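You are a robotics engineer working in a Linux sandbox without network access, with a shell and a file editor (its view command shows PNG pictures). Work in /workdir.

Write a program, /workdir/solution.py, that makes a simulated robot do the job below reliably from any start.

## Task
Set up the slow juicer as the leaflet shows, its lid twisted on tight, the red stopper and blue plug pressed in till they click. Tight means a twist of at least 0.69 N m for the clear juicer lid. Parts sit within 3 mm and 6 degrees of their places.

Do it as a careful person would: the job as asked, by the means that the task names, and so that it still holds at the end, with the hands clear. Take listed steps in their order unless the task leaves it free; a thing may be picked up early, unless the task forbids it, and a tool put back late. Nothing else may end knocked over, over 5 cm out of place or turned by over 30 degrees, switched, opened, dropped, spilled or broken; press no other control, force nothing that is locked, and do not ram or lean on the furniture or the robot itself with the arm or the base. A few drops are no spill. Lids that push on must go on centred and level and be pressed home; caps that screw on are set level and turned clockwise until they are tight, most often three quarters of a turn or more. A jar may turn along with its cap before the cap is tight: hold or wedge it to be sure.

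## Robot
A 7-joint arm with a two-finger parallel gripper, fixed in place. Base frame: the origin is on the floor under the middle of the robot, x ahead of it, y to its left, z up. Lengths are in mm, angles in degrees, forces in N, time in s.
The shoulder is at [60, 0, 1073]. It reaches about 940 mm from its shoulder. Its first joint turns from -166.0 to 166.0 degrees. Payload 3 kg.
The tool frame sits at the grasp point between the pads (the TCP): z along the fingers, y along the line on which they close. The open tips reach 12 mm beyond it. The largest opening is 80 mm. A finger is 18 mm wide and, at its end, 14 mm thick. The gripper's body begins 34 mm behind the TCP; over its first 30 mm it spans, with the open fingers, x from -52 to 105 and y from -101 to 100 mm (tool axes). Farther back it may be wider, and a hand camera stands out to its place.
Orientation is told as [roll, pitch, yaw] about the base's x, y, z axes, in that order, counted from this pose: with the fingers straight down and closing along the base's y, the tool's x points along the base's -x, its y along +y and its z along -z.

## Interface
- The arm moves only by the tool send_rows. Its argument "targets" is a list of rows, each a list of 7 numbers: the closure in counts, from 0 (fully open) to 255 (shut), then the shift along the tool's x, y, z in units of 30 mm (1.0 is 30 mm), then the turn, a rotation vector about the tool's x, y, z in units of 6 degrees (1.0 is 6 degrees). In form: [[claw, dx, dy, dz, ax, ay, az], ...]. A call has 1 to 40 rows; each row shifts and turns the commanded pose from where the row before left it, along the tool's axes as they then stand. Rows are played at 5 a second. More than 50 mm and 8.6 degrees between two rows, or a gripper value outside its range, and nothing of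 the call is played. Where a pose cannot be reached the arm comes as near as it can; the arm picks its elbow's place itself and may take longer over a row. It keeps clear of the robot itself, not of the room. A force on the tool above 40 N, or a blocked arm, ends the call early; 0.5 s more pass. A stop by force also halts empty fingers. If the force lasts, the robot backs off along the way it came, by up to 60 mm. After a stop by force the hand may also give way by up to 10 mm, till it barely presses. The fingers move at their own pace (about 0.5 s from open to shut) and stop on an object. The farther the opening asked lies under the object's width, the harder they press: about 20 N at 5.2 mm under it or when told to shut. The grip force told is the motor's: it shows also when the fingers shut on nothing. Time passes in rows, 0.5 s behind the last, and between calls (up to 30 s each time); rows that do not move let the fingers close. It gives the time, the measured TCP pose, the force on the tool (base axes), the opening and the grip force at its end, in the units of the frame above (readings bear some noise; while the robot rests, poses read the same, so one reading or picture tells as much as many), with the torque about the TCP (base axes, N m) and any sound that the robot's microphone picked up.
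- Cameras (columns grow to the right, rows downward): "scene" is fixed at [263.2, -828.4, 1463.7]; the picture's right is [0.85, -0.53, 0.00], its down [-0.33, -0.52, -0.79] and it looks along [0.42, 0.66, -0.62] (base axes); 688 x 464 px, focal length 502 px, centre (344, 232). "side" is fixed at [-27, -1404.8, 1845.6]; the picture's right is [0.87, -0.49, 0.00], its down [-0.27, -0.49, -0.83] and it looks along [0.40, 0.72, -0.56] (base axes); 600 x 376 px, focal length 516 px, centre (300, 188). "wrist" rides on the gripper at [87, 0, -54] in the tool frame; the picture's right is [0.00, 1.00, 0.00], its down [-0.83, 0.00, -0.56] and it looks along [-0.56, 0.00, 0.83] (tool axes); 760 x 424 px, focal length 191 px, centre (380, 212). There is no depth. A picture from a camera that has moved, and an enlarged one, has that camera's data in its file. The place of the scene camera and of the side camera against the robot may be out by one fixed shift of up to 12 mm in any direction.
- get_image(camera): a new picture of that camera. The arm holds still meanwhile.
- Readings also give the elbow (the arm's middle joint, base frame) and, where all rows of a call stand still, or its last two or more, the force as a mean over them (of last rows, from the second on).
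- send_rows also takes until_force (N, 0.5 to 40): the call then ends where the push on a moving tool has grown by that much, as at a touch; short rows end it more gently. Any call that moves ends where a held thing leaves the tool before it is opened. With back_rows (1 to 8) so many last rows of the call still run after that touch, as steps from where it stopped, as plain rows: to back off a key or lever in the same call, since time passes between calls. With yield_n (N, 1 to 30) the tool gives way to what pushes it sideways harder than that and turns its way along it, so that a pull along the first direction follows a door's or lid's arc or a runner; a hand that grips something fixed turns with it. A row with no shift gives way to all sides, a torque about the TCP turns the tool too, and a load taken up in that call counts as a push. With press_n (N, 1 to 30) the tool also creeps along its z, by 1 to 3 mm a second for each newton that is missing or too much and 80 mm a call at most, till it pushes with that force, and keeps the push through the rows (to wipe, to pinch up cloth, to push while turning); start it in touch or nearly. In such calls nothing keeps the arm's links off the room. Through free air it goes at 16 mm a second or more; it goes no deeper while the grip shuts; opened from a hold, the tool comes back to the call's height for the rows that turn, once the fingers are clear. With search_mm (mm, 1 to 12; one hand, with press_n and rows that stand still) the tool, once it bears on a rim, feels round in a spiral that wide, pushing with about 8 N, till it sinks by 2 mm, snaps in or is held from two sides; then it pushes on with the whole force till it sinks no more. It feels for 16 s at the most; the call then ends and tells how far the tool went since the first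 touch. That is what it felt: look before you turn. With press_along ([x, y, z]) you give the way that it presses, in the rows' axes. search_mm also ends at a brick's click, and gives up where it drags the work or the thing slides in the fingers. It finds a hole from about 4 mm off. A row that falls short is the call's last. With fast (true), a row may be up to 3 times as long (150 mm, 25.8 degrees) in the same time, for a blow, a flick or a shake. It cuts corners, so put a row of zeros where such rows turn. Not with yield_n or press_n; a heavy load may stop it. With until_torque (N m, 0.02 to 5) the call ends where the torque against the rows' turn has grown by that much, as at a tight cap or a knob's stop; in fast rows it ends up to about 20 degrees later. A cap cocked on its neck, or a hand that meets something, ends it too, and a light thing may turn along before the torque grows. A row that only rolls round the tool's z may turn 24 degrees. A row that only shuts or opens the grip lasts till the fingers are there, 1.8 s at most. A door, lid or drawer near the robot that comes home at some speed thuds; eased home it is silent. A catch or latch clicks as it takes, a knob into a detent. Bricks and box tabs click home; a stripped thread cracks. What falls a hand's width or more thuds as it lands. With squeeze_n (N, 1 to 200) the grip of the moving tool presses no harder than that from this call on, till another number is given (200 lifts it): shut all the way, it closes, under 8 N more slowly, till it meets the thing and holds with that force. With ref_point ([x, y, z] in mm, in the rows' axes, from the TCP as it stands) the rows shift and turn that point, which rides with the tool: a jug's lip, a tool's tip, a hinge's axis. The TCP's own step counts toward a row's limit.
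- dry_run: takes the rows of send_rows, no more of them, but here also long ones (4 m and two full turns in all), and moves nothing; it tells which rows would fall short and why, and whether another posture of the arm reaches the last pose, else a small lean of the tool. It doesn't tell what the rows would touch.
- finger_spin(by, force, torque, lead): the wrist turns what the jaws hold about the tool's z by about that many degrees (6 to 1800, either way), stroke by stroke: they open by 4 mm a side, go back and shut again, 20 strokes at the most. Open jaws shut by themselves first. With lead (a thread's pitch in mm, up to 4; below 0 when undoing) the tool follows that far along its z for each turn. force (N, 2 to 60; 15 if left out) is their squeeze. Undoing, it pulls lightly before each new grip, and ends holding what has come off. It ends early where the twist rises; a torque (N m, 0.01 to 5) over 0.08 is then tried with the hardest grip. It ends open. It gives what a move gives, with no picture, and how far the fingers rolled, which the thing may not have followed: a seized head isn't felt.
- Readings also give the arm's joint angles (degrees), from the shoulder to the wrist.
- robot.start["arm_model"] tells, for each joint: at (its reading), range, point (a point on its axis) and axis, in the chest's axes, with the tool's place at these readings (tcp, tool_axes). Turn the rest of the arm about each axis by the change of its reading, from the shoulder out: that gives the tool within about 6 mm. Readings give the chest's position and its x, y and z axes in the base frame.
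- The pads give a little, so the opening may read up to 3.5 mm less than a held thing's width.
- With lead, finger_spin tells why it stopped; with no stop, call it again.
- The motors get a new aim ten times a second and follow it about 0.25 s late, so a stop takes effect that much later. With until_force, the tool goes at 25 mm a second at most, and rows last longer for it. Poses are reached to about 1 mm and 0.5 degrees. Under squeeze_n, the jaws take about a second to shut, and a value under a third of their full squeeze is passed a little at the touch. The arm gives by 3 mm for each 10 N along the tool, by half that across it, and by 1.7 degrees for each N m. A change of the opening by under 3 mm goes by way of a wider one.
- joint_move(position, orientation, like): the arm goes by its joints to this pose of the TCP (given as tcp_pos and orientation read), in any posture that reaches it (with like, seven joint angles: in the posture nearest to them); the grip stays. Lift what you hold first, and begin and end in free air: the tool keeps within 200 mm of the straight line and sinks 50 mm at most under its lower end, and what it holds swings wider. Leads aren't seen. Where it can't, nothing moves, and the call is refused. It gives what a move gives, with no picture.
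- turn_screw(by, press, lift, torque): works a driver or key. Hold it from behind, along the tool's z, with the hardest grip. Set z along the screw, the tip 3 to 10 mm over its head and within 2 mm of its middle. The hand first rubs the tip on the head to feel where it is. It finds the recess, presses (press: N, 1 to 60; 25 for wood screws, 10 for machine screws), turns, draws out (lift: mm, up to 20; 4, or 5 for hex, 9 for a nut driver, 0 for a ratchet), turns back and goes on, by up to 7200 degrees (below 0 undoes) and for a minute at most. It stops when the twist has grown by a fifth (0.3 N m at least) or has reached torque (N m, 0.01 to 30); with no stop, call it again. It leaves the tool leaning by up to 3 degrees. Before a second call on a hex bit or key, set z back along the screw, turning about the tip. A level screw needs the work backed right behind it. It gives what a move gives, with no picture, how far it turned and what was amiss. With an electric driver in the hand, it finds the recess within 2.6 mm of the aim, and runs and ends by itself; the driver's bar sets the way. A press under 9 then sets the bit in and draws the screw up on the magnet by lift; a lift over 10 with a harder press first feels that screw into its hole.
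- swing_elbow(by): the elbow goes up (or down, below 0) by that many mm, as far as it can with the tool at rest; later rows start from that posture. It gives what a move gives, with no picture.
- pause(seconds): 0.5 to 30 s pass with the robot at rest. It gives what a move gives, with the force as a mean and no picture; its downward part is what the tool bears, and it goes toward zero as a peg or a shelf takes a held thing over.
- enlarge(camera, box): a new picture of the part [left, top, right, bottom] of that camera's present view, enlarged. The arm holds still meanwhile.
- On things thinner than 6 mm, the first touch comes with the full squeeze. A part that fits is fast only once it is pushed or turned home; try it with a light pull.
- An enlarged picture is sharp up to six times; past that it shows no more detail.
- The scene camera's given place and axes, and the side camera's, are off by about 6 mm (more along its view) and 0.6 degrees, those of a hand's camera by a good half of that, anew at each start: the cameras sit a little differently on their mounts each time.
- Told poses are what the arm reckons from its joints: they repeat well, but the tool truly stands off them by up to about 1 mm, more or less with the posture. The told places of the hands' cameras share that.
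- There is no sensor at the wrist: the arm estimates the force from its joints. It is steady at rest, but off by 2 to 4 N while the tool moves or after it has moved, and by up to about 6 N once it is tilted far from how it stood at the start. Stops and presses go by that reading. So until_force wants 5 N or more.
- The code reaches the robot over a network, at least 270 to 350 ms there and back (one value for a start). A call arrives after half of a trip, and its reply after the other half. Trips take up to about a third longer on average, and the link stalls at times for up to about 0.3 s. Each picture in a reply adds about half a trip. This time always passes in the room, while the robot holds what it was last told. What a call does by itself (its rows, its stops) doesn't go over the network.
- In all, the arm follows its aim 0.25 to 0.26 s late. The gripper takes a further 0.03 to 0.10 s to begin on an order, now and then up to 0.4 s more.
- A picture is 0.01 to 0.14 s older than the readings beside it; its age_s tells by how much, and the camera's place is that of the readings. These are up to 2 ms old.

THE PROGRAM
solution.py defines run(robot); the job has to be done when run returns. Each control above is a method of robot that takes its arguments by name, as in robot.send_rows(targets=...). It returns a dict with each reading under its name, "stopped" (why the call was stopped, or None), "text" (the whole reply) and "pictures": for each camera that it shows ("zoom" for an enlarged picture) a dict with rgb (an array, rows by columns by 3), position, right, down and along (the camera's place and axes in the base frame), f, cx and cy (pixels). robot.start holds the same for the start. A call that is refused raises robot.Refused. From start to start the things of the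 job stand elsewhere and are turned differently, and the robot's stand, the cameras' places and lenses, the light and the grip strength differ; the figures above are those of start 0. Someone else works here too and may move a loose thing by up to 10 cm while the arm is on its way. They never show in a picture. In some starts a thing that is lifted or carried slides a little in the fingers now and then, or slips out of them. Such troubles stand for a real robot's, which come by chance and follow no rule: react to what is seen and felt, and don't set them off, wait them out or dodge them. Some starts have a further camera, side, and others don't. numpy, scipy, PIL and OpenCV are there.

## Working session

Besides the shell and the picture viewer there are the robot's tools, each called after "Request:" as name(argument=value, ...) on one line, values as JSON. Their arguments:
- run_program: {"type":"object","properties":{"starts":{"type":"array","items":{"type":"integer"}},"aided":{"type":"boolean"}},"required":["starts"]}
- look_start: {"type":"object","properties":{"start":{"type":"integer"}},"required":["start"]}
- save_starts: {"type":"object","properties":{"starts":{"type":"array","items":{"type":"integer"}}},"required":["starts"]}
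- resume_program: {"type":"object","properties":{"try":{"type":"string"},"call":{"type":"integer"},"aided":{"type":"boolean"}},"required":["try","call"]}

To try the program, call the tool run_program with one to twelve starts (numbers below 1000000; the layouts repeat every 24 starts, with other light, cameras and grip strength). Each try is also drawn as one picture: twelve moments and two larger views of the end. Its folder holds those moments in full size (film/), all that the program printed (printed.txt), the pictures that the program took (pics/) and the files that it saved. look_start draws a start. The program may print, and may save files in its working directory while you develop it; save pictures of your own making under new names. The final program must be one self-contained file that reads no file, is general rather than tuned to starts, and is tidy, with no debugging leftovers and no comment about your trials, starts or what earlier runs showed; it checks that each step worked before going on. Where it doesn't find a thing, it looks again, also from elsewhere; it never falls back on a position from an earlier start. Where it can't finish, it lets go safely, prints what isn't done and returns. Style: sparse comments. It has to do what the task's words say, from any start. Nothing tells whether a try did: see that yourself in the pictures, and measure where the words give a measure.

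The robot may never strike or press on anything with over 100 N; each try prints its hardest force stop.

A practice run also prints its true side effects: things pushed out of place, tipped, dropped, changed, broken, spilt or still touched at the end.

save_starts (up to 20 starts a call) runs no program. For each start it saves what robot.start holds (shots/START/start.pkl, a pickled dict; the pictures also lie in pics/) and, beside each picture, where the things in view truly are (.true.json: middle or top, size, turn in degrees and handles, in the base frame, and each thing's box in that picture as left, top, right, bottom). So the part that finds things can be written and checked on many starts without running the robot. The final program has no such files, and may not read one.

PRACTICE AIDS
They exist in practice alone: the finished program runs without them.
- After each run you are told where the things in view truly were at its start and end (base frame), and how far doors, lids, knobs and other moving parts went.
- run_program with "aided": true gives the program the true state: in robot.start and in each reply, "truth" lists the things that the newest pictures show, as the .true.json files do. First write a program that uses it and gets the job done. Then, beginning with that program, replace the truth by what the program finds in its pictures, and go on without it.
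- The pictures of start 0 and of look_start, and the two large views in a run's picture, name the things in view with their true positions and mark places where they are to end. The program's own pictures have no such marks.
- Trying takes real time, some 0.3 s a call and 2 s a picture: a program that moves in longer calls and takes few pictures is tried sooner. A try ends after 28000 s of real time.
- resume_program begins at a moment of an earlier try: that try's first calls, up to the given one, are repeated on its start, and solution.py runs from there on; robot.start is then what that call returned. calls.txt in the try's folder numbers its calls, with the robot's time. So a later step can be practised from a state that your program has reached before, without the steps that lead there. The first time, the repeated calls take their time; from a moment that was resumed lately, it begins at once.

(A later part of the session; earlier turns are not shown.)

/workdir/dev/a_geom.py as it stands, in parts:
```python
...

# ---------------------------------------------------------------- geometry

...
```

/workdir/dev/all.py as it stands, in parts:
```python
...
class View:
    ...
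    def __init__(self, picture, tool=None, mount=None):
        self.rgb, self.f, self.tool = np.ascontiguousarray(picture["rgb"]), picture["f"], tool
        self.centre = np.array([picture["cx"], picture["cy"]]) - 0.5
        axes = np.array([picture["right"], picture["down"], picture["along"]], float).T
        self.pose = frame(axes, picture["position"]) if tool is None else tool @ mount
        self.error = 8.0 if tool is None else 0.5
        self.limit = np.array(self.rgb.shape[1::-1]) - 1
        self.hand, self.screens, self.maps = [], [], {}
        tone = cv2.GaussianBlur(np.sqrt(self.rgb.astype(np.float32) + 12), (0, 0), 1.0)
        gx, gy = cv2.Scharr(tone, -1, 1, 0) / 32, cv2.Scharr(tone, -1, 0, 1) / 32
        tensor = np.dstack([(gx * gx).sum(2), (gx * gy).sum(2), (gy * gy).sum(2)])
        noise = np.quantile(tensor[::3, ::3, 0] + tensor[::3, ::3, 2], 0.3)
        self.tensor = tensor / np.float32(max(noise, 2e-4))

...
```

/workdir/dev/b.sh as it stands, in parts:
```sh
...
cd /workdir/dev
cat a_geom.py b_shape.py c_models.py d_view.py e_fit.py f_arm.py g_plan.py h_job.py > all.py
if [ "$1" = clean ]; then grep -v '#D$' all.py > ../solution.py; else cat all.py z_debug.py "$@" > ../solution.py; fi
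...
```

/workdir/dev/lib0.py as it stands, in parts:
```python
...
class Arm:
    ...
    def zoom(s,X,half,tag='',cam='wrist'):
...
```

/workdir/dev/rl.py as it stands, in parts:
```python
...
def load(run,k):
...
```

View /workdir/pics/a.png

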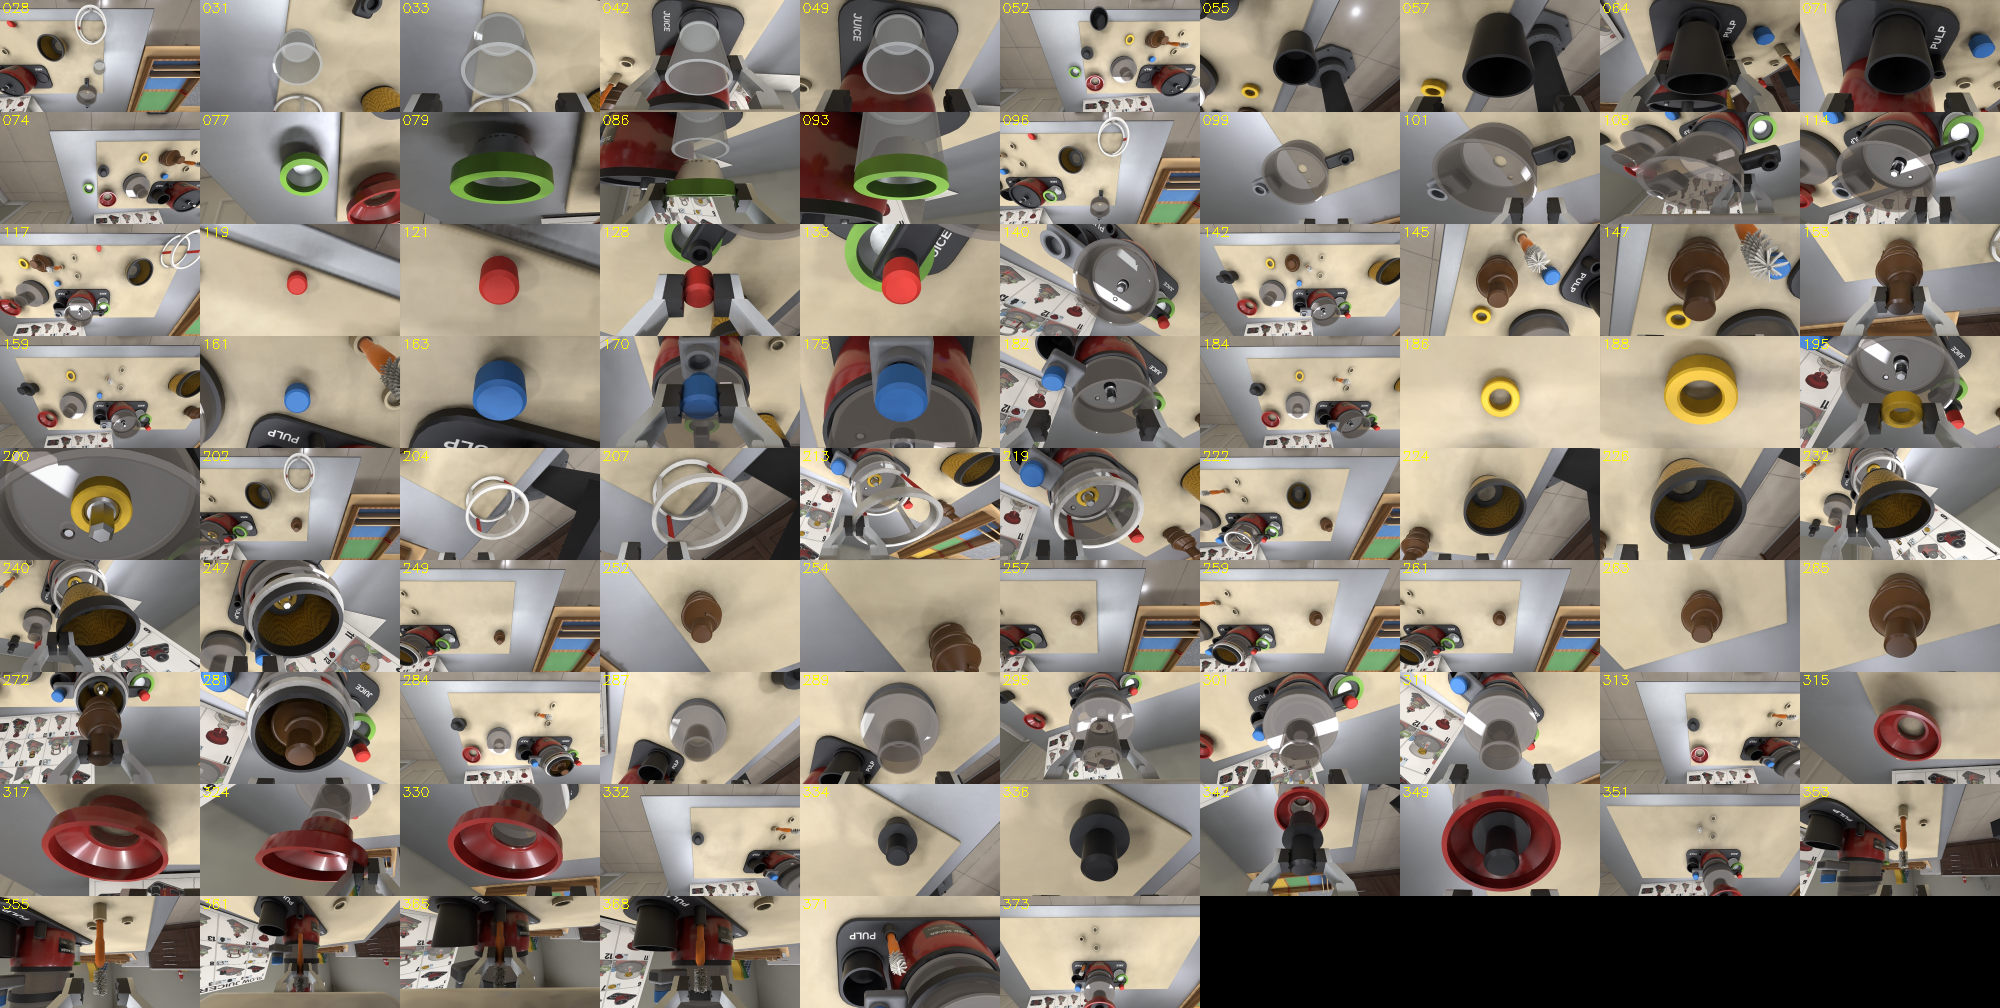

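View /workdir/pics/b.png

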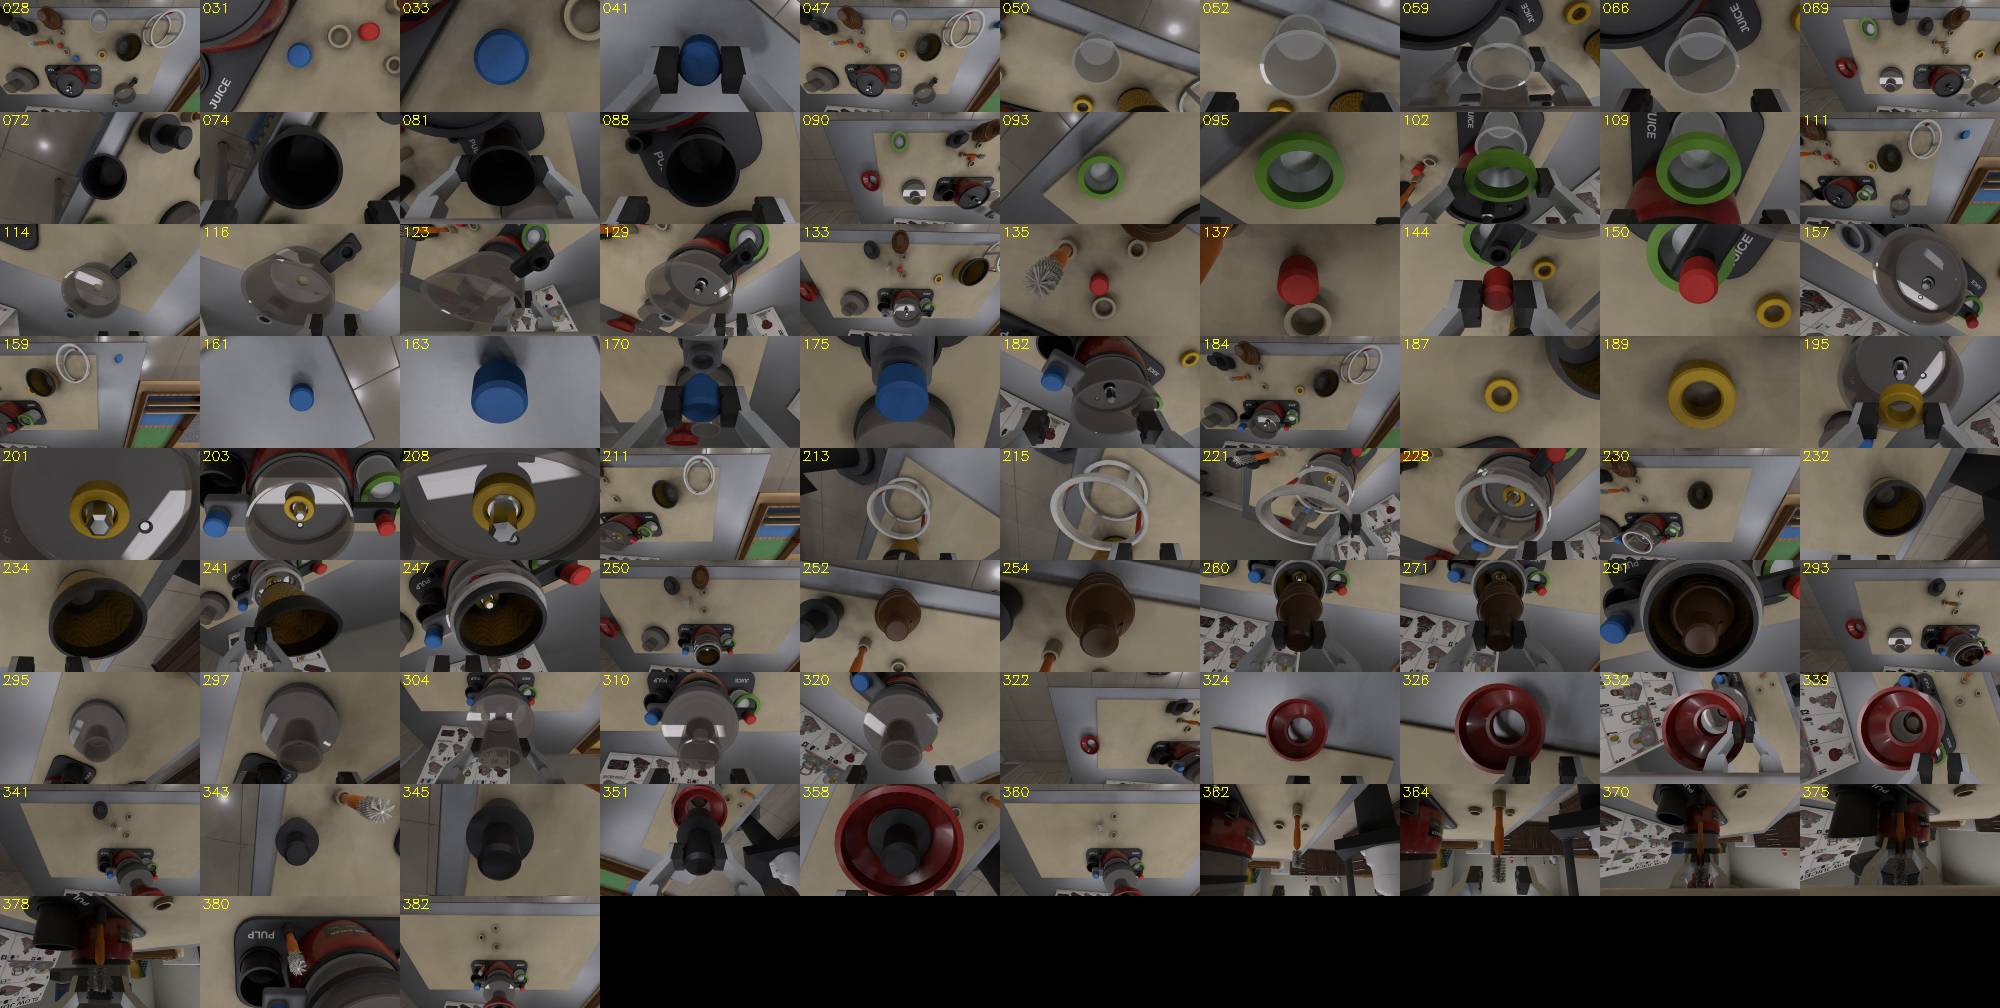

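```bash
cd /workdir/dev; cat > t69.py <<'E'
import sys,glob,json,numpy as np,cv2
exec(open('a_geom.py').read().split('# ------')[0]) if 0 else None
rows=[]
for run in sys.argv[1:]:
    fs=sorted(glob.glob(f'/workdir/runs/{run}/pics/*zoom.json'))[9:]
    seq=[(f.split('/')[-1][:3],json.load(open(f))) for f in fs]
    out=[];cur=[]
    for k,(n,j) in enumerate(seq+[('x',{'position':[0,0,0],'f':1e9})]):
        if abs(j['position'][2]-1146)<14 and j['f']<450: cur.append(k)
        else:
            if len(cur)>=2: out.append(cur)
            cur=[]
    print(run,[[seq[k][0] for k in c] for c in out])
    for c in out:
        ims=[]
        for k in range(max(c[0]-4,0),max(c[0]-4,0)+9):
            k=min(k,len(fs)-1); im=cv2.resize(cv2.imread(fs[k][:-4]+'png'),(220,123),interpolation=cv2.INTER_AREA); cv2.putText(im,run[9:]+':'+seq[k][0],(2,12),0,0.45,(0,255,255),1); ims.append(im)
        rows.append(np.hstack(ims))
cv2.imwrite('/workdir/pics/a.png',np.vstack(rows))
E
python3 t69.py $(cd ../runs; ls -d 063_*)
```

```text
063_start149 []
063_start150 [['257', '259', '261']]
063_start151 []
063_start152 [['339', '341']]
063_start153 []
063_start154 [['061', '063', '066']]
063_start155 [['098', '101', '103']]
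063_start156 [['330', '332']]
063_start92 []
063_start93 []
063_start94 [['320', '326', '328']]
063_start95 []
```

View /workdir/pics/a.png

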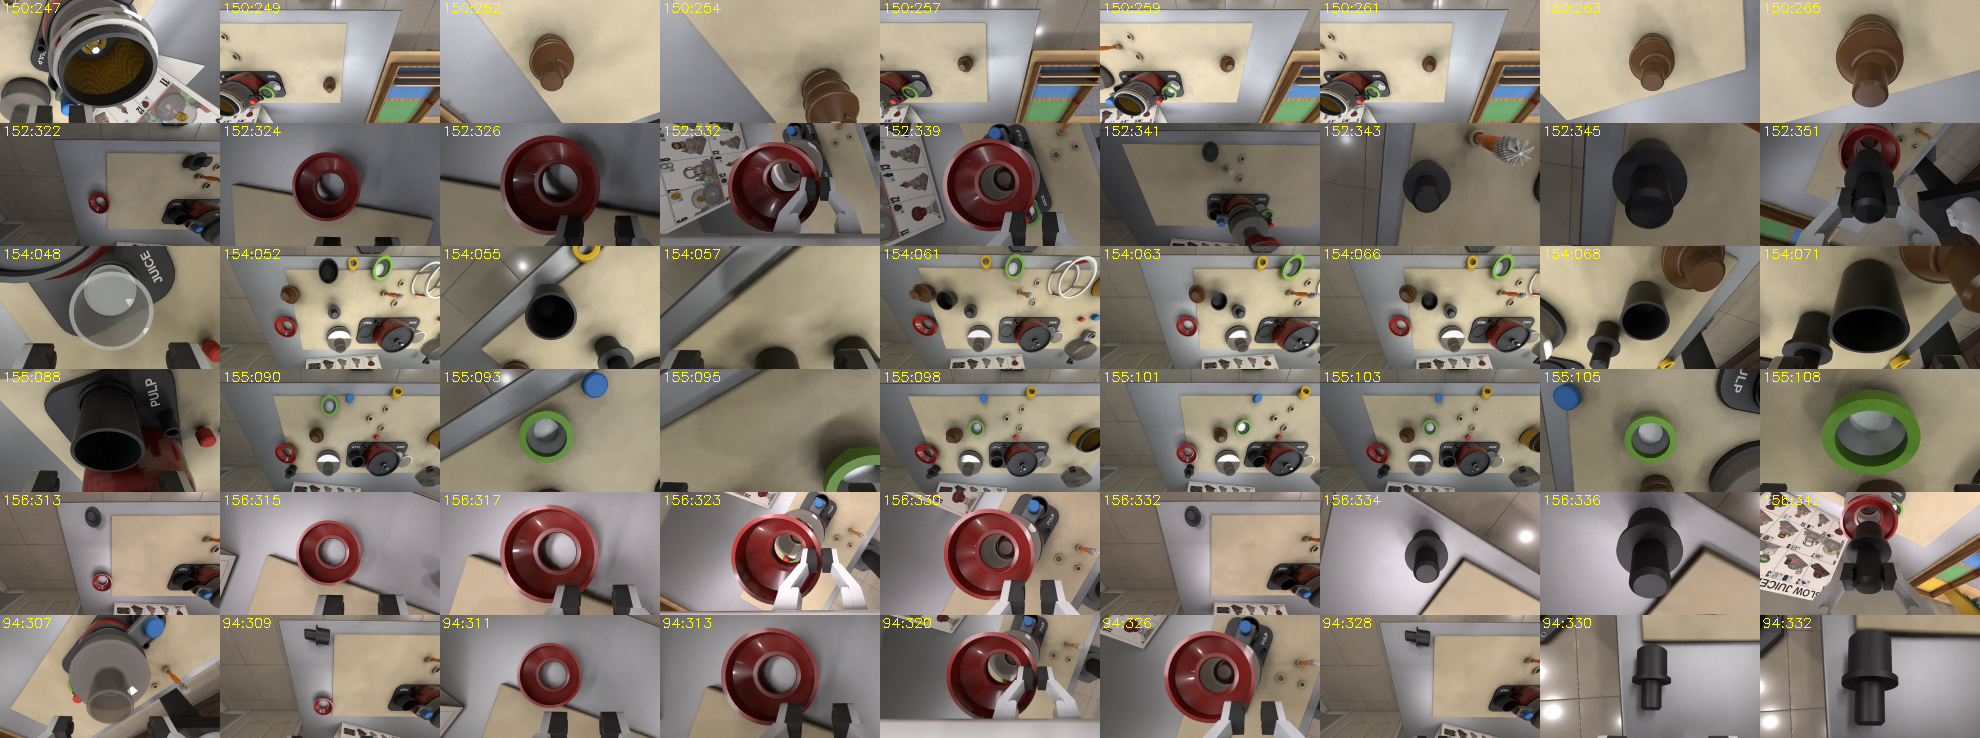

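```bash
cd /workdir; cmp solution.py dev/keep/solution_063.py && echo same; grep -n "^import\|^from\|open(\|truth\|pickle\|imwrite\|imread" solution.py; grep -n -i '"""\|#' solution.py | grep -i "trial\|earlier run\|layout\|start [0-9]\|practice\|debug\|todo"; sed -n 1,22p solution.py
```

```text
same
2:import contextlib
3:import functools
4:import itertools
6:import cv2
7:import numpy as np
8:from scipy.spatial import ConvexHull
9:from scipy.spatial.transform import Rotation
"""Sets up the slow juicer: finds each part with the hand camera, fits it, and checks its seat."""
import contextlib
import functools
import itertools

import cv2
import numpy as np
from scipy.spatial import ConvexHull
from scipy.spatial.transform import Rotation

EX, EY, EZ = np.eye(3)
TABLE, BOARD = 750.0, 762.0


# ---------------------------------------------------------------- geometry

def norm(v):
    return np.linalg.norm(v, axis=-1)


def unit(v):
    v = np.asarray(v, float)
```

Request:
run_program(starts=[157,158,159,160,161,162,163,168,169,172,194,195])

```text
start 157: the program ran to its end; ended at 769 s after 333 calls; force stops 0; side effects: none; picture: runs/064_start157/film.png
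truly, at the start (base frame, mm): clear juice beaker middle [456.0, 303.0, 791.0], turned -104.0 degrees; black pulp beaker middle [537.0, 200.0, 791.0], turned 125.0 degrees; green froth sieve middle [720.0, 93.0, 776.0], turned -97.0 degrees; clear juicing drum middle [530.0, 704.0, 788.0], turned 98.0 degrees; yellow shaft seal middle [376.0, 363.0, 768.0], turned -136.0 degrees; white wiper frame middle [263.0, 615.0, 794.0], turned 51.0 degrees; gold strainer basket middle [410.0, 453.0, 800.0], turned -144.0 degrees; brown auger middle [639.0, 207.0, 805.0], turned -45.0 degrees; red hopper middle [937.0, 37.0, 771.0], turned 20.0 degrees; black pusher middle [803.0, -25.0, 801.0], turned -162.0 degrees; orange cleaning brush middle [585.0, 246.0, 818.0], turned -45.0 degrees; clear juicer lid middle [863.0, 195.0, 810.0], turned -70.0 degrees; red spout stopper middle [522.0, 348.0, 774.0], turned -132.0 degrees; blue pulp plug middle [311.0, 465.0, 774.0], turned -150.0 degrees; beige prep board middle [607.0, 366.0, 767.0], turned -45.0 degrees
truly, at the end (base frame, mm): clear juice beaker middle [578.0, 480.0, 799.0], turned 50.0 degrees; black pulp beaker middle [721.0, 337.0, 799.0], turned -106.0 degrees; green froth sieve middle [577.0, 480.0, 824.0], turned 163.0 degrees; clear juicing drum middle [648.0, 410.0, 870.0], turned -47.0 degrees; yellow shaft seal middle [649.0, 409.0, 854.0], turned 102.0 degrees; white wiper frame middle [649.0, 409.0, 880.0], turned 133.0 degrees; gold strainer basket middle [650.0, 409.0, 886.0], turned 44.0 degrees; brown auger middle [649.0, 409.0, 903.0], turned -39.0 degrees; red hopper middle [650.0, 409.0, 991.0], turned -22.0 degrees; black pusher middle [650.0, 409.0, 989.0], turned -132.0 degrees; orange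 cleaning brush middle [659.0, 322.0, 826.0], turned -95.0 degrees; clear juicer lid middle [649.0, 409.0, 936.0], turned -81.0 degrees; red spout stopper middle [589.0, 474.0, 888.0], turned -2.0 degrees; blue pulp plug middle [707.0, 346.0, 888.0], turned -144.0 degrees; juicer motor base middle [649.0, 409.0, 820.0], turned -45.0 degrees; beige prep board middle [607.0, 366.0, 767.0], turned -45.0 degrees
The juicer is set up.

start 158: the program ran to its end; ended at 659 s after 304 calls; force stops 0; side effects: none; picture: runs/064_start158/film.png
truly, at the start (base frame, mm): clear juice beaker middle [366.0, 506.0, 791.0], turned 4.0 degrees; black pulp beaker middle [669.0, 91.0, 791.0], turned -88.0 degrees; green froth sieve middle [593.0, 2.0, 776.0], turned 138.0 degrees; clear juicing drum middle [517.0, 597.0, 786.0], turned -139.0 degrees; yellow shaft seal middle [487.0, 107.0, 768.0], turned -43.0 degrees; white wiper frame middle [210.0, 544.0, 794.0], turned 82.0 degrees; gold strainer basket middle [315.0, 397.0, 800.0], turned -45.0 degrees; brown auger middle [704.0, -69.0, 805.0], turned 38.0 degrees; red hopper middle [859.0, 0.0, 778.0], turned 121.0 degrees; black pusher middle [759.0, -151.0, 789.0], turned 67.0 degrees; orange cleaning brush middle [515.0, 175.0, 818.0], turned -45.0 degrees; clear juicer lid middle [761.0, 198.0, 810.0], turned -45.0 degrees; red spout stopper middle [453.0, 139.0, 774.0], turned 68.0 degrees; blue pulp plug middle [401.0, 322.0, 774.0], turned -103.0 degrees; juicer motor base middle [578.0, 338.0, 820.0], turned -45.0 degrees; beige prep board middle [536.0, 296.0, 767.0], turned -45.0 degrees
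truly, at the end (base frame, mm): clear juice beaker middle [507.0, 410.0, 799.0], turned 83.0 degrees; black pulp beaker middle [651.0, 267.0, 799.0], turned -88.0 degrees; green froth sieve middle [508.0, 412.0, 824.0], turned -131.0 degrees; clear juicing drum middle [577.0, 339.0, 870.0], turned -47.0 degrees; yellow shaft seal middle [578.0, 338.0, 854.0], turned 125.0 degrees; white wiper frame middle [579.0, 339.0, 880.0], turned -46.0 degrees; gold strainer basket middle [579.0, 338.0, 886.0], turned 146.0 degrees; brown auger middle [578.0, 338.0, 903.0], turned 72.0 degrees; red hopper middle [578.0, 339.0, 991.0], turned 134.0 degrees; black pusher middle [579.0, 338.0, 989.0], turned 46.0 degrees; orange cleaning brush middle [589.0, 251.0, 826.0], turned -95.0 degrees; clear juicer lid middle [578.0, 338.0, 936.0], turned 143.0 degrees; red spout stopper middle [518.0, 403.0, 888.0], turned -164.0 degrees; blue pulp plug middle [636.0, 276.0, 889.0], turned -165.0 degrees; juicer motor base middle [578.0, 338.0, 820.0], turned -45.0 degrees; beige prep board middle [536.0, 296.0, 767.0], turned -45.0 degrees
The juicer is set up.

start 159: the program ran to its end; ended at 819 s after 363 calls; force stops 0; side effects: none; picture: runs/064_start159/film.png
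truly, at the start (base frame, mm): clear juice beaker middle [378.0, 362.0, 791.0], turned -16.0 degrees; black pulp beaker middle [534.0, 103.0, 786.0], turned -47.0 degrees; green froth sieve middle [409.0, 264.0, 776.0], turned -61.0 degrees; clear juicing drum middle [420.0, 668.0, 790.0], turned 166.0 degrees; yellow shaft seal middle [472.0, 342.0, 768.0], turned 177.0 degrees; white wiper frame middle [179.0, 620.0, 792.0], turned 37.0 degrees; gold strainer basket middle [315.0, 467.0, 800.0], turned -45.0 degrees; brown auger middle [494.0, 184.0, 805.0], turned 116.0 degrees; red hopper middle [851.0, 56.0, 778.0], turned 125.0 degrees; black pusher middle [820.0, -38.0, 775.0], turned -131.0 degrees; orange cleaning brush middle [515.0, 246.0, 818.0], turned -45.0 degrees; clear juicer lid middle [761.0, 269.0, 810.0], turned -45.0 degrees; red spout stopper middle [725.0, 182.0, 774.0], turned 135.0 degrees; blue pulp plug middle [577.0, 559.0, 774.0], turned -78.0 degrees
truly, at the end (base frame, mm): clear juice beaker middle [507.0, 480.0, 799.0], turned 68.0 degrees; black pulp beaker middle [651.0, 337.0, 799.0], turned -48.0 degrees; green froth sieve middle [507.0, 480.0, 824.0], turned -86.0 degrees; clear juicing drum middle [577.0, 410.0, 870.0], turned -47.0 degrees; yellow shaft seal middle [578.0, 409.0, 854.0], turned 14.0 degrees; white wiper frame middle [578.0, 409.0, 880.0], turned -46.0 degrees; gold strainer basket middle [578.0, 409.0, 886.0], turned 136.0 degrees; brown auger middle [578.0, 409.0, 903.0], turned -166.0 degrees; red hopper middle [578.0, 409.0, 991.0], turned -102.0 degrees; black pusher middle [577.0, 409.0, 989.0], turned -5.0 degrees; orange cleaning brush middle [589.0, 322.0, 826.0], turned -69.0 degrees; clear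 juicer lid middle [578.0, 409.0, 936.0], turned 143.0 degrees; red spout stopper middle [518.0, 473.0, 888.0], turned -156.0 degrees; blue pulp plug middle [636.0, 346.0, 888.0], turned -170.0 degrees; juicer motor base middle [578.0, 409.0, 820.0], turned -45.0 degrees; beige prep board middle [536.0, 366.0, 767.0], turned -45.0 degrees
The juicer is set up.

start 160: the program ran to its end; ended at 669 s after 296 calls; force stops 0; side effects: none; picture: runs/064_start160/film.png
truly, at the start (base frame, mm): clear juice beaker middle [471.0, 625.0, 786.0], turned -150.0 degrees; black pulp beaker middle [532.0, 200.0, 791.0], turned -45.0 degrees; green froth sieve middle [441.0, 250.0, 776.0], turned 120.0 degrees; clear juicing drum middle [287.0, 818.0, 787.0], turned 138.0 degrees; yellow shaft seal middle [71.0, 543.0, 768.0], turned 95.0 degrees; white wiper frame middle [141.0, 738.0, 794.0], turned -123.0 degrees; gold strainer basket middle [171.0, 499.0, 800.0], turned -132.0 degrees; brown auger middle [286.0, 435.0, 805.0], turned -80.0 degrees; red hopper middle [645.0, 238.0, 783.0], turned -33.0 degrees; black pusher middle [593.0, 114.0, 801.0], turned 6.0 degrees; orange cleaning brush middle [338.0, 352.0, 818.0], turned -45.0 degrees; clear juicer lid middle [584.0, 375.0, 810.0], turned -45.0 degrees; red spout stopper middle [256.0, 321.0, 762.0], turned -162.0 degrees; blue pulp plug middle [304.0, 660.0, 774.0], turned -81.0 degrees; juicer motor base middle [402.0, 515.0, 820.0], turned -45.0 degrees; beige prep board middle [359.0, 472.0, 767.0], turned -45.0 degrees
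truly, at the end (base frame, mm): clear juice beaker middle [330.0, 587.0, 799.0], turned 91.0 degrees; black pulp beaker middle [473.0, 443.0, 799.0], turned -56.0 degrees; green froth sieve middle [331.0, 588.0, 824.0], turned -150.0 degrees; clear juicing drum middle [401.0, 516.0, 870.0], turned -47.0 degrees; yellow shaft seal middle [402.0, 515.0, 854.0], turned 73.0 degrees; white wiper frame middle [401.0, 515.0, 880.0], turned -46.0 degrees; gold strainer basket middle [401.0, 515.0, 886.0], turned -102.0 degrees; brown auger middle [402.0, 515.0, 903.0], turned 9.0 degrees; red hopper middle [402.0, 515.0, 991.0], turned -63.0 degrees; black pusher middle [402.0, 516.0, 989.0], turned 66.0 degrees; orange cleaning brush middle [411.0, 428.0, 826.0], turned -85.0 degrees; clear juicer lid middle [401.0, 515.0, 936.0], turned -126.0 degrees; red spout stopper middle [342.0, 580.0, 888.0], turned -114.0 degrees; blue pulp plug middle [460.0, 452.0, 888.0], turned -94.0 degrees; juicer motor base middle [402.0, 515.0, 820.0], turned -45.0 degrees; beige prep board middle [359.0, 472.0, 767.0], turned -45.0 degrees
The juicer is set up.

start 161: the program ran to its end; ended at 996 s after 369 calls; force stops 0; side effects: none; picture: runs/064_start161/film.png
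truly, at the start (base frame, mm): clear juice beaker middle [370.0, 371.0, 791.0], turned 172.0 degrees; black pulp beaker middle [709.0, 94.0, 791.0], turned -45.0 degrees; green froth sieve middle [606.0, 117.0, 776.0], turned -119.0 degrees; clear juicing drum middle [373.0, 707.0, 790.0], turned 145.0 degrees; yellow shaft seal middle [528.0, 630.0, 763.0], turned 12.0 degrees; white wiper frame middle [207.0, 582.0, 794.0], turned -159.0 degrees; gold strainer basket middle [271.0, 442.0, 800.0], turned 30.0 degrees; brown auger middle [568.0, 207.0, 805.0], turned -45.0 degrees; red hopper middle [914.0, 122.0, 778.0], turned 76.0 degrees; black pusher middle [759.0, -39.0, 789.0], turned -45.0 degrees; orange cleaning brush middle [515.0, 246.0, 818.0], turned -45.0 degrees; clear juicer lid middle [761.0, 269.0, 810.0], turned -45.0 degrees; red spout stopper middle [548.0, 284.0, 774.0], turned -127.0 degrees; blue pulp plug middle [366.0, 552.0, 774.0], turned -29.0 degrees
truly, at the end (base frame, mm): clear juice beaker middle [507.0, 481.0, 799.0], turned -38.0 degrees; black pulp beaker middle [651.0, 337.0, 799.0], turned -95.0 degrees; green froth sieve middle [507.0, 480.0, 824.0], turned -148.0 degrees; clear juicing drum middle [577.0, 410.0, 870.0], turned -47.0 degrees; yellow shaft seal middle [578.0, 409.0, 854.0], turned -138.0 degrees; white wiper frame middle [578.0, 410.0, 880.0], turned 133.0 degrees; gold strainer basket middle [578.0, 409.0, 886.0], turned -152.0 degrees; brown auger middle [578.0, 409.0, 903.0], turned -47.0 degrees; red hopper middle [578.0, 409.0, 991.0], turned 52.0 degrees; black pusher middle [577.0, 409.0, 989.0], turned -24.0 degrees; orange cleaning brush middle [589.0, 322.0, 826.0], turned -95.0 degrees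; clear juicer lid middle [578.0, 409.0, 936.0], turned 164.0 degrees; red spout stopper middle [518.0, 474.0, 888.0], turned -80.0 degrees; blue pulp plug middle [636.0, 346.0, 889.0], turned -112.0 degrees; juicer motor base middle [579.0, 409.0, 820.0], turned -45.0 degrees; beige prep board middle [536.0, 366.0, 767.0], turned -45.0 degrees
The juicer is set up.

start 162: the program ran to its end; ended at 807 s after 325 calls; force stops 0; side effects: none; picture: runs/064_start162/film.png
truly, at the start (base frame, mm): clear juice beaker middle [361.0, 374.0, 791.0], turned 12.0 degrees; black pulp beaker middle [752.0, 194.0, 791.0], turned -46.0 degrees; green froth sieve middle [661.0, 83.0, 776.0], turned 5.0 degrees; clear juicing drum middle [440.0, 708.0, 790.0], turned -23.0 degrees; yellow shaft seal middle [481.0, 257.0, 768.0], turned -110.0 degrees; white wiper frame middle [219.0, 542.0, 794.0], turned 53.0 degrees; gold strainer basket middle [395.0, 525.0, 800.0], turned -116.0 degrees; brown auger middle [590.0, 165.0, 805.0], turned 88.0 degrees; red hopper middle [913.0, 136.0, 781.0], turned -97.0 degrees; black pusher middle [796.0, -47.0, 774.0], turned 41.0 degrees; orange cleaning brush middle [550.0, 281.0, 818.0], turned -45.0 degrees; clear juicer lid middle [796.0, 304.0, 810.0], turned -45.0 degrees; red spout stopper middle [434.0, 317.0, 774.0], turned -19.0 degrees; blue pulp plug middle [643.0, 606.0, 762.0], turned -52.0 degrees
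truly, at the end (base frame, mm): clear juice beaker middle [543.0, 516.0, 799.0], turned 121.0 degrees; black pulp beaker middle [686.0, 373.0, 799.0], turned -37.0 degrees; green froth sieve middle [543.0, 516.0, 824.0], turned -115.0 degrees; clear juicing drum middle [612.0, 445.0, 870.0], turned -47.0 degrees; yellow shaft seal middle [613.0, 444.0, 854.0], turned 47.0 degrees; white wiper frame middle [614.0, 445.0, 880.0], turned 134.0 degrees; gold strainer basket middle [614.0, 444.0, 886.0], turned -38.0 degrees; brown auger middle [614.0, 444.0, 903.0], turned 15.0 degrees; red hopper middle [613.0, 444.0, 991.0], turned -128.0 degrees; black pusher middle [613.0, 444.0, 989.0], turned 165.0 degrees; orange cleaning brush middle [624.0, 357.0, 826.0], turned -95.0 degrees; clear juicer lid middle [613.0, 444.0, 936.0], turned -37.0 degrees; red spout stopper middle [553.0, 508.0, 888.0], turned -90.0 degrees; blue pulp plug middle [672.0, 382.0, 888.0], turned -65.0 degrees; juicer motor base middle [614.0, 444.0, 820.0], turned -45.0 degrees; beige prep board middle [571.0, 402.0, 767.0], turned -45.0 degrees
The juicer is set up.

start 163: the program ran to its end; ended at 5 s after 1 calls; force stops 0; side effects: none; picture: runs/064_start163/film.png
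truly, at the start (base frame, mm): clear juice beaker middle [75.0, 478.0, 791.0], turned -22.0 degrees; black pulp beaker middle [602.0, 110.0, 779.0], turned -161.0 degrees; green froth sieve middle [402.0, 286.0, 776.0], turned -30.0 degrees; clear juicing drum middle [12.0, 795.0, 790.0], turned -32.0 degrees; yellow shaft seal middle [208.0, 300.0, 763.0], turned -62.0 degrees; white wiper frame middle [-116.0, 677.0, 790.0], turned 38.0 degrees; gold strainer basket middle [110.0, 622.0, 800.0], turned -133.0 degrees; brown auger middle [382.0, 148.0, 805.0], turned -117.0 degrees; red hopper middle [658.0, 255.0, 783.0], turned -98.0 degrees; black pusher middle [483.0, 213.0, 801.0], turned -1.0 degrees; orange cleaning brush middle [267.0, 352.0, 818.0], turned -45.0 degrees; clear juicer lid middle [513.0, 375.0, 810.0], turned -45.0 degrees; red spout stopper middle [383.0, 617.0, 774.0], turned 135.0 degrees; blue pulp plug middle [267.0, 286.0, 774.0], turned -99.0 degrees
truly, at the end (base frame, mm): clear juice beaker middle [75.0, 478.0, 791.0], turned -22.0 degrees; black pulp beaker middle [602.0, 110.0, 779.0], turned -161.0 degrees; green froth sieve middle [402.0, 286.0, 776.0], turned -30.0 degrees; clear juicing drum middle [12.0, 795.0, 790.0], turned -32.0 degrees; yellow shaft seal middle [208.0, 300.0, 763.0], turned -62.0 degrees; white wiper frame middle [-116.0, 677.0, 790.0], turned 38.0 degrees; gold strainer basket middle [110.0, 622.0, 800.0], turned -133.0 degrees; brown auger middle [382.0, 148.0, 805.0], turned -117.0 degrees; red hopper middle [658.0, 255.0, 783.0], turned -98.0 degrees; black pusher middle [483.0, 213.0, 801.0], turned -1.0 degrees; orange cleaning brush middle [267.0, 352.0, 818.0], turned -45.0 degrees;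 clear juicer lid middle [513.0, 375.0, 810.0], turned -45.0 degrees; red spout stopper middle [383.0, 617.0, 774.0], turned 135.0 degrees; blue pulp plug middle [267.0, 286.0, 774.0], turned -99.0 degrees
Stopped, as the arm did not get where it was sent. Not done: juice beaker, pulp beaker, sieve, drum, stopper, plug, seal, wiper, strainer, auger, lid, hopper, pusher, brush.

start 168: the program ran to its end; ended at 686 s after 305 calls; force stops 0; side effects: none; picture: runs/064_start168/film.png
truly, at the start (base frame, mm): clear juice beaker middle [593.0, 52.0, 791.0], turned -90.0 degrees; black pulp beaker middle [660.0, -509.0, 786.0], turned 139.0 degrees; green froth sieve middle [555.0, -488.0, 776.0], turned 4.0 degrees; clear juicing drum middle [818.0, 229.0, 790.0], turned 156.0 degrees; yellow shaft seal middle [634.0, -36.0, 768.0], turned 158.0 degrees; white wiper frame middle [609.0, 342.0, 794.0], turned -111.0 degrees; gold strainer basket middle [572.0, 180.0, 800.0], turned 136.0 degrees; brown auger middle [589.0, -216.0, 805.0], turned -163.0 degrees; red hopper middle [777.0, -459.0, 783.0], turned -60.0 degrees; black pusher middle [598.0, -371.0, 801.0], turned 12.0 degrees; orange cleaning brush middle [588.0, -140.0, 818.0], turned -90.0 degrees; clear juicer lid middle [751.0, -285.0, 810.0], turned -4.0 degrees; red spout stopper middle [502.0, 41.0, 762.0], turned 159.0 degrees; blue pulp plug middle [552.0, -101.0, 774.0], turned 124.0 degrees
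truly, at the end (base frame, mm): clear juice beaker middle [748.0, 32.0, 799.0], turned 0.0 degrees; black pulp beaker middle [748.0, -171.0, 799.0], turned -103.0 degrees; green froth sieve middle [748.0, 32.0, 824.0], turned -156.0 degrees; clear juicing drum middle [747.0, -69.0, 870.0], turned -91.0 degrees; yellow shaft seal middle [748.0, -70.0, 854.0], turned -83.0 degrees; white wiper frame middle [748.0, -70.0, 880.0], turned 88.0 degrees; gold strainer basket middle [747.0, -70.0, 886.0], turned -45.0 degrees; brown auger middle [748.0, -70.0, 903.0], turned -22.0 degrees; red hopper middle [747.0, -71.0, 991.0], turned -69.0 degrees; black pusher middle [747.0, -71.0, 989.0], turned -27.0 degrees; orange cleaning brush middle [694.0, -138.0, 826.0], turned -111.0 degrees; clear juicer lid middle [747.0, -70.0, 936.0], turned 135.0 degrees; red spout stopper middle [748.0, 18.0, 888.0], turned -131.0 degrees; blue pulp plug middle [747.0, -156.0, 888.0], turned 138.0 degrees; juicer motor base middle [748.0, -70.0, 820.0], turned -90.0 degrees; beige prep board middle [688.0, -70.0, 767.0], turned -90.0 degrees
The juicer is set up.

start 169: the program ran to its end; ended at 712 s after 306 calls; force stops 0; side effects: none; picture: runs/064_start169/film.png
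truly, at the start (base frame, mm): clear juice beaker middle [134.0, 365.0, 787.0], turned -120.0 degrees; black pulp beaker middle [523.0, 165.0, 779.0], turned -134.0 degrees; green froth sieve middle [373.0, 302.0, 776.0], turned 166.0 degrees; clear juicing drum middle [91.0, 863.0, 790.0], turned -64.0 degrees; yellow shaft seal middle [112.0, 474.0, 768.0], turned 102.0 degrees; white wiper frame middle [-144.0, 752.0, 794.0], turned 39.0 degrees; gold strainer basket middle [-4.0, 644.0, 800.0], turned -45.0 degrees; brown auger middle [257.0, 284.0, 805.0], turned 153.0 degrees; red hopper middle [555.0, 299.0, 783.0], turned 172.0 degrees; black pusher middle [395.0, 205.0, 801.0], turned -152.0 degrees; orange cleaning brush middle [197.0, 423.0, 818.0], turned -45.0 degrees; clear juicer lid middle [443.0, 445.0, 810.0], turned -45.0 degrees; red spout stopper middle [383.0, 595.0, 774.0], turned 120.0 degrees; blue pulp plug middle [311.0, 673.0, 774.0], turned -47.0 degrees
truly, at the end (base frame, mm): clear juice beaker middle [188.0, 657.0, 799.0], turned -52.0 degrees; black pulp beaker middle [332.0, 514.0, 799.0], turned -174.0 degrees; green froth sieve middle [188.0, 658.0, 824.0], turned -85.0 degrees; clear juicing drum middle [260.0, 586.0, 870.0], turned -46.0 degrees; yellow shaft seal middle [261.0, 585.0, 854.0], turned -171.0 degrees; white wiper frame middle [261.0, 585.0, 880.0], turned -46.0 degrees; gold strainer basket middle [261.0, 586.0, 886.0], turned -5.0 degrees; brown auger middle [260.0, 586.0, 903.0], turned -98.0 degrees; red hopper middle [261.0, 586.0, 991.0], turned 54.0 degrees; black pusher middle [262.0, 586.0, 989.0], turned -1.0 degrees; orange cleaning brush middle [270.0, 499.0, 826.0], turned -85.0 degrees;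 clear juicer lid middle [261.0, 586.0, 936.0], turned -165.0 degrees; red spout stopper middle [199.0, 649.0, 888.0], turned 38.0 degrees; blue pulp plug middle [320.0, 524.0, 888.0], turned -119.0 degrees; juicer motor base middle [260.0, 586.0, 820.0], turned -45.0 degrees; beige prep board middle [218.0, 543.0, 767.0], turned -45.0 degrees
The juicer is set up.

start 172: the program ran to its end; ended at 516 s after 220 calls; force stops 1, the hardest at 40 N; side effects: juicer basket on the floor; picture: runs/064_start172/film.png
truly, at the start (base frame, mm): clear juice beaker middle [211.0, 356.0, 786.0], turned 54.0 degrees; black pulp beaker middle [779.0, -69.0, 779.0], turned -151.0 degrees; green froth sieve middle [535.0, 70.0, 776.0], turned 100.0 degrees; clear juicing drum middle [316.0, 689.0, 790.0], turned -98.0 degrees; yellow shaft seal middle [396.0, 354.0, 768.0], turned -21.0 degrees; white wiper frame middle [131.0, 538.0, 794.0], turned 114.0 degrees; gold strainer basket middle [296.0, 452.0, 800.0], turned 48.0 degrees; brown auger middle [543.0, 191.0, 805.0], turned 30.0 degrees; red hopper middle [851.0, 96.0, 783.0], turned 105.0 degrees; black pusher middle [704.0, 55.0, 801.0], turned -166.0 degrees; orange cleaning brush middle [479.0, 211.0, 818.0], turned -45.0 degrees; clear juicer lid middle [725.0, 233.0, 810.0], turned -45.0 degrees; red spout stopper middle [293.0, 349.0, 774.0], turned 76.0 degrees; blue pulp plug middle [472.0, 125.0, 774.0], turned 90.0 degrees; juicer motor base middle [543.0, 373.0, 820.0], turned -45.0 degrees; beige prep board middle [501.0, 331.0, 767.0], turned -45.0 degrees
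truly, at the end (base frame, mm): clear juice beaker middle [472.0, 446.0, 799.0], turned 54.0 degrees; black pulp beaker middle [616.0, 301.0, 799.0], turned -151.0 degrees; green froth sieve middle [472.0, 445.0, 824.0], turned 40.0 degrees; clear juicing drum middle [543.0, 375.0, 870.0], turned -45.0 degrees; yellow shaft seal middle [543.0, 373.0, 854.0], turned -42.0 degrees; white wiper frame middle [543.0, 375.0, 880.0], turned 136.0 degrees; gold strainer basket middle [43.0, 324.0, 39.0], turned 1.0 degrees; brown auger middle [543.0, 191.0, 805.0], turned 30.0 degrees; red hopper middle [851.0, 96.0, 783.0], turned 105.0 degrees; black pusher middle [704.0, 55.0, 801.0], turned -166.0 degrees; orange cleaning brush middle [479.0, 211.0, 818.0], turned -45.0 degrees; clear juicer lid middle [726.0, 233.0, 810.0], turned -45.0 degrees; red spout stopper middle [481.0, 436.0, 888.0], turned -133.0 degrees; blue pulp plug middle [604.0, 313.0, 888.0], turned 158.0 degrees
Stopped, as the strainer was not found. Not done: strainer, auger, lid, hopper, pusher, brush.

start 194: the program ran to its end; ended at 689 s after 308 calls; force stops 0; side effects: none; picture: runs/064_start194/film.png
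truly, at the start (base frame, mm): clear juice beaker middle [419.0, 279.0, 791.0], turned -19.0 degrees; black pulp beaker middle [786.0, -119.0, 779.0], turned -30.0 degrees; green froth sieve middle [691.0, -76.0, 776.0], turned -7.0 degrees; clear juicing drum middle [472.0, 644.0, 786.0], turned 159.0 degrees; yellow shaft seal middle [174.0, 404.0, 763.0], turned 71.0 degrees; white wiper frame middle [223.0, 572.0, 794.0], turned -75.0 degrees; gold strainer basket middle [334.0, 421.0, 800.0], turned -24.0 degrees; brown auger middle [614.0, -12.0, 805.0], turned -139.0 degrees; red hopper middle [847.0, 91.0, 783.0], turned -45.0 degrees; black pusher middle [895.0, 0.0, 789.0], turned 48.0 degrees; orange cleaning brush middle [515.0, 175.0, 818.0], turned -45.0 degrees; clear juicer lid middle [756.0, 179.0, 810.0], turned -145.0 degrees; red spout stopper middle [753.0, 32.0, 774.0], turned -149.0 degrees; blue pulp plug middle [666.0, 445.0, 762.0], turned 149.0 degrees
truly, at the end (base frame, mm): clear juice beaker middle [507.0, 410.0, 799.0], turned 91.0 degrees; black pulp beaker middle [650.0, 266.0, 799.0], turned -10.0 degrees; green froth sieve middle [508.0, 410.0, 824.0], turned -37.0 degrees; clear juicing drum middle [578.0, 338.0, 870.0], turned -44.0 degrees; yellow shaft seal middle [579.0, 338.0, 854.0], turned -4.0 degrees; white wiper frame middle [578.0, 337.0, 880.0], turned -43.0 degrees; gold strainer basket middle [579.0, 337.0, 886.0], turned -62.0 degrees; brown auger middle [579.0, 338.0, 903.0], turned -100.0 degrees; red hopper middle [579.0, 337.0, 991.0], turned 22.0 degrees; black pusher middle [578.0, 337.0, 989.0], turned 159.0 degrees; orange cleaning brush middle [588.0, 251.0, 826.0], turned -55.0 degrees; clear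 juicer lid middle [578.0, 337.0, 936.0], turned 27.0 degrees; red spout stopper middle [515.0, 398.0, 888.0], turned -68.0 degrees; blue pulp plug middle [640.0, 278.0, 888.0], turned -91.0 degrees; juicer motor base middle [578.0, 338.0, 820.0], turned -45.0 degrees; beige prep board middle [536.0, 296.0, 767.0], turned -45.0 degrees
The juicer is set up.

start 195: the program ran to its end; ended at 830 s after 358 calls; force stops 0; side effects: none; picture: runs/064_start195/film.png
truly, at the start (base frame, mm): clear juice beaker middle [418.0, 491.0, 791.0], turned -45.0 degrees; black pulp beaker middle [677.0, 146.0, 791.0], turned 120.0 degrees; green froth sieve middle [703.0, 283.0, 776.0], turned -170.0 degrees; clear juicing drum middle [469.0, 751.0, 790.0], turned 31.0 degrees; yellow shaft seal middle [361.0, 428.0, 763.0], turned 97.0 degrees; white wiper frame middle [215.0, 747.0, 790.0], turned 176.0 degrees; gold strainer basket middle [317.0, 524.0, 800.0], turned -126.0 degrees; brown auger middle [603.0, 313.0, 805.0], turned -45.0 degrees; red hopper middle [915.0, 229.0, 783.0], turned 124.0 degrees; black pusher middle [500.0, 308.0, 801.0], turned 33.0 degrees; orange cleaning brush middle [550.0, 352.0, 818.0], turned -45.0 degrees; clear juicer lid middle [796.0, 375.0, 810.0], turned -45.0 degrees; red spout stopper middle [595.0, 397.0, 774.0], turned -40.0 degrees; blue pulp plug middle [421.0, 390.0, 774.0], turned -161.0 degrees
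truly, at the end (base frame, mm): clear juice beaker middle [542.0, 587.0, 799.0], turned 125.0 degrees; black pulp beaker middle [686.0, 444.0, 799.0], turned 60.0 degrees; green froth sieve middle [542.0, 588.0, 824.0], turned 100.0 degrees; clear juicing drum middle [613.0, 516.0, 870.0], turned -45.0 degrees; yellow shaft seal middle [614.0, 515.0, 854.0], turned -148.0 degrees; white wiper frame middle [615.0, 517.0, 880.0], turned 138.0 degrees; gold strainer basket middle [614.0, 516.0, 886.0], turned 74.0 degrees; brown auger middle [614.0, 515.0, 903.0], turned 144.0 degrees; red hopper middle [613.0, 517.0, 991.0], turned 105.0 degrees; black pusher middle [614.0, 516.0, 989.0], turned -107.0 degrees; orange cleaning brush middle [623.0, 429.0, 826.0], turned -95.0 degrees; clear juicer lid middle [614.0, 516.0, 936.0], turned -165.0 degrees; red spout stopper middle [551.0, 578.0, 888.0], turned 41.0 degrees; blue pulp plug middle [675.0, 455.0, 888.0], turned -72.0 degrees; juicer motor base middle [614.0, 515.0, 820.0], turned -45.0 degrees; beige prep board middle [571.0, 472.0, 767.0], turned -45.0 degrees
The juicer is set up.
```

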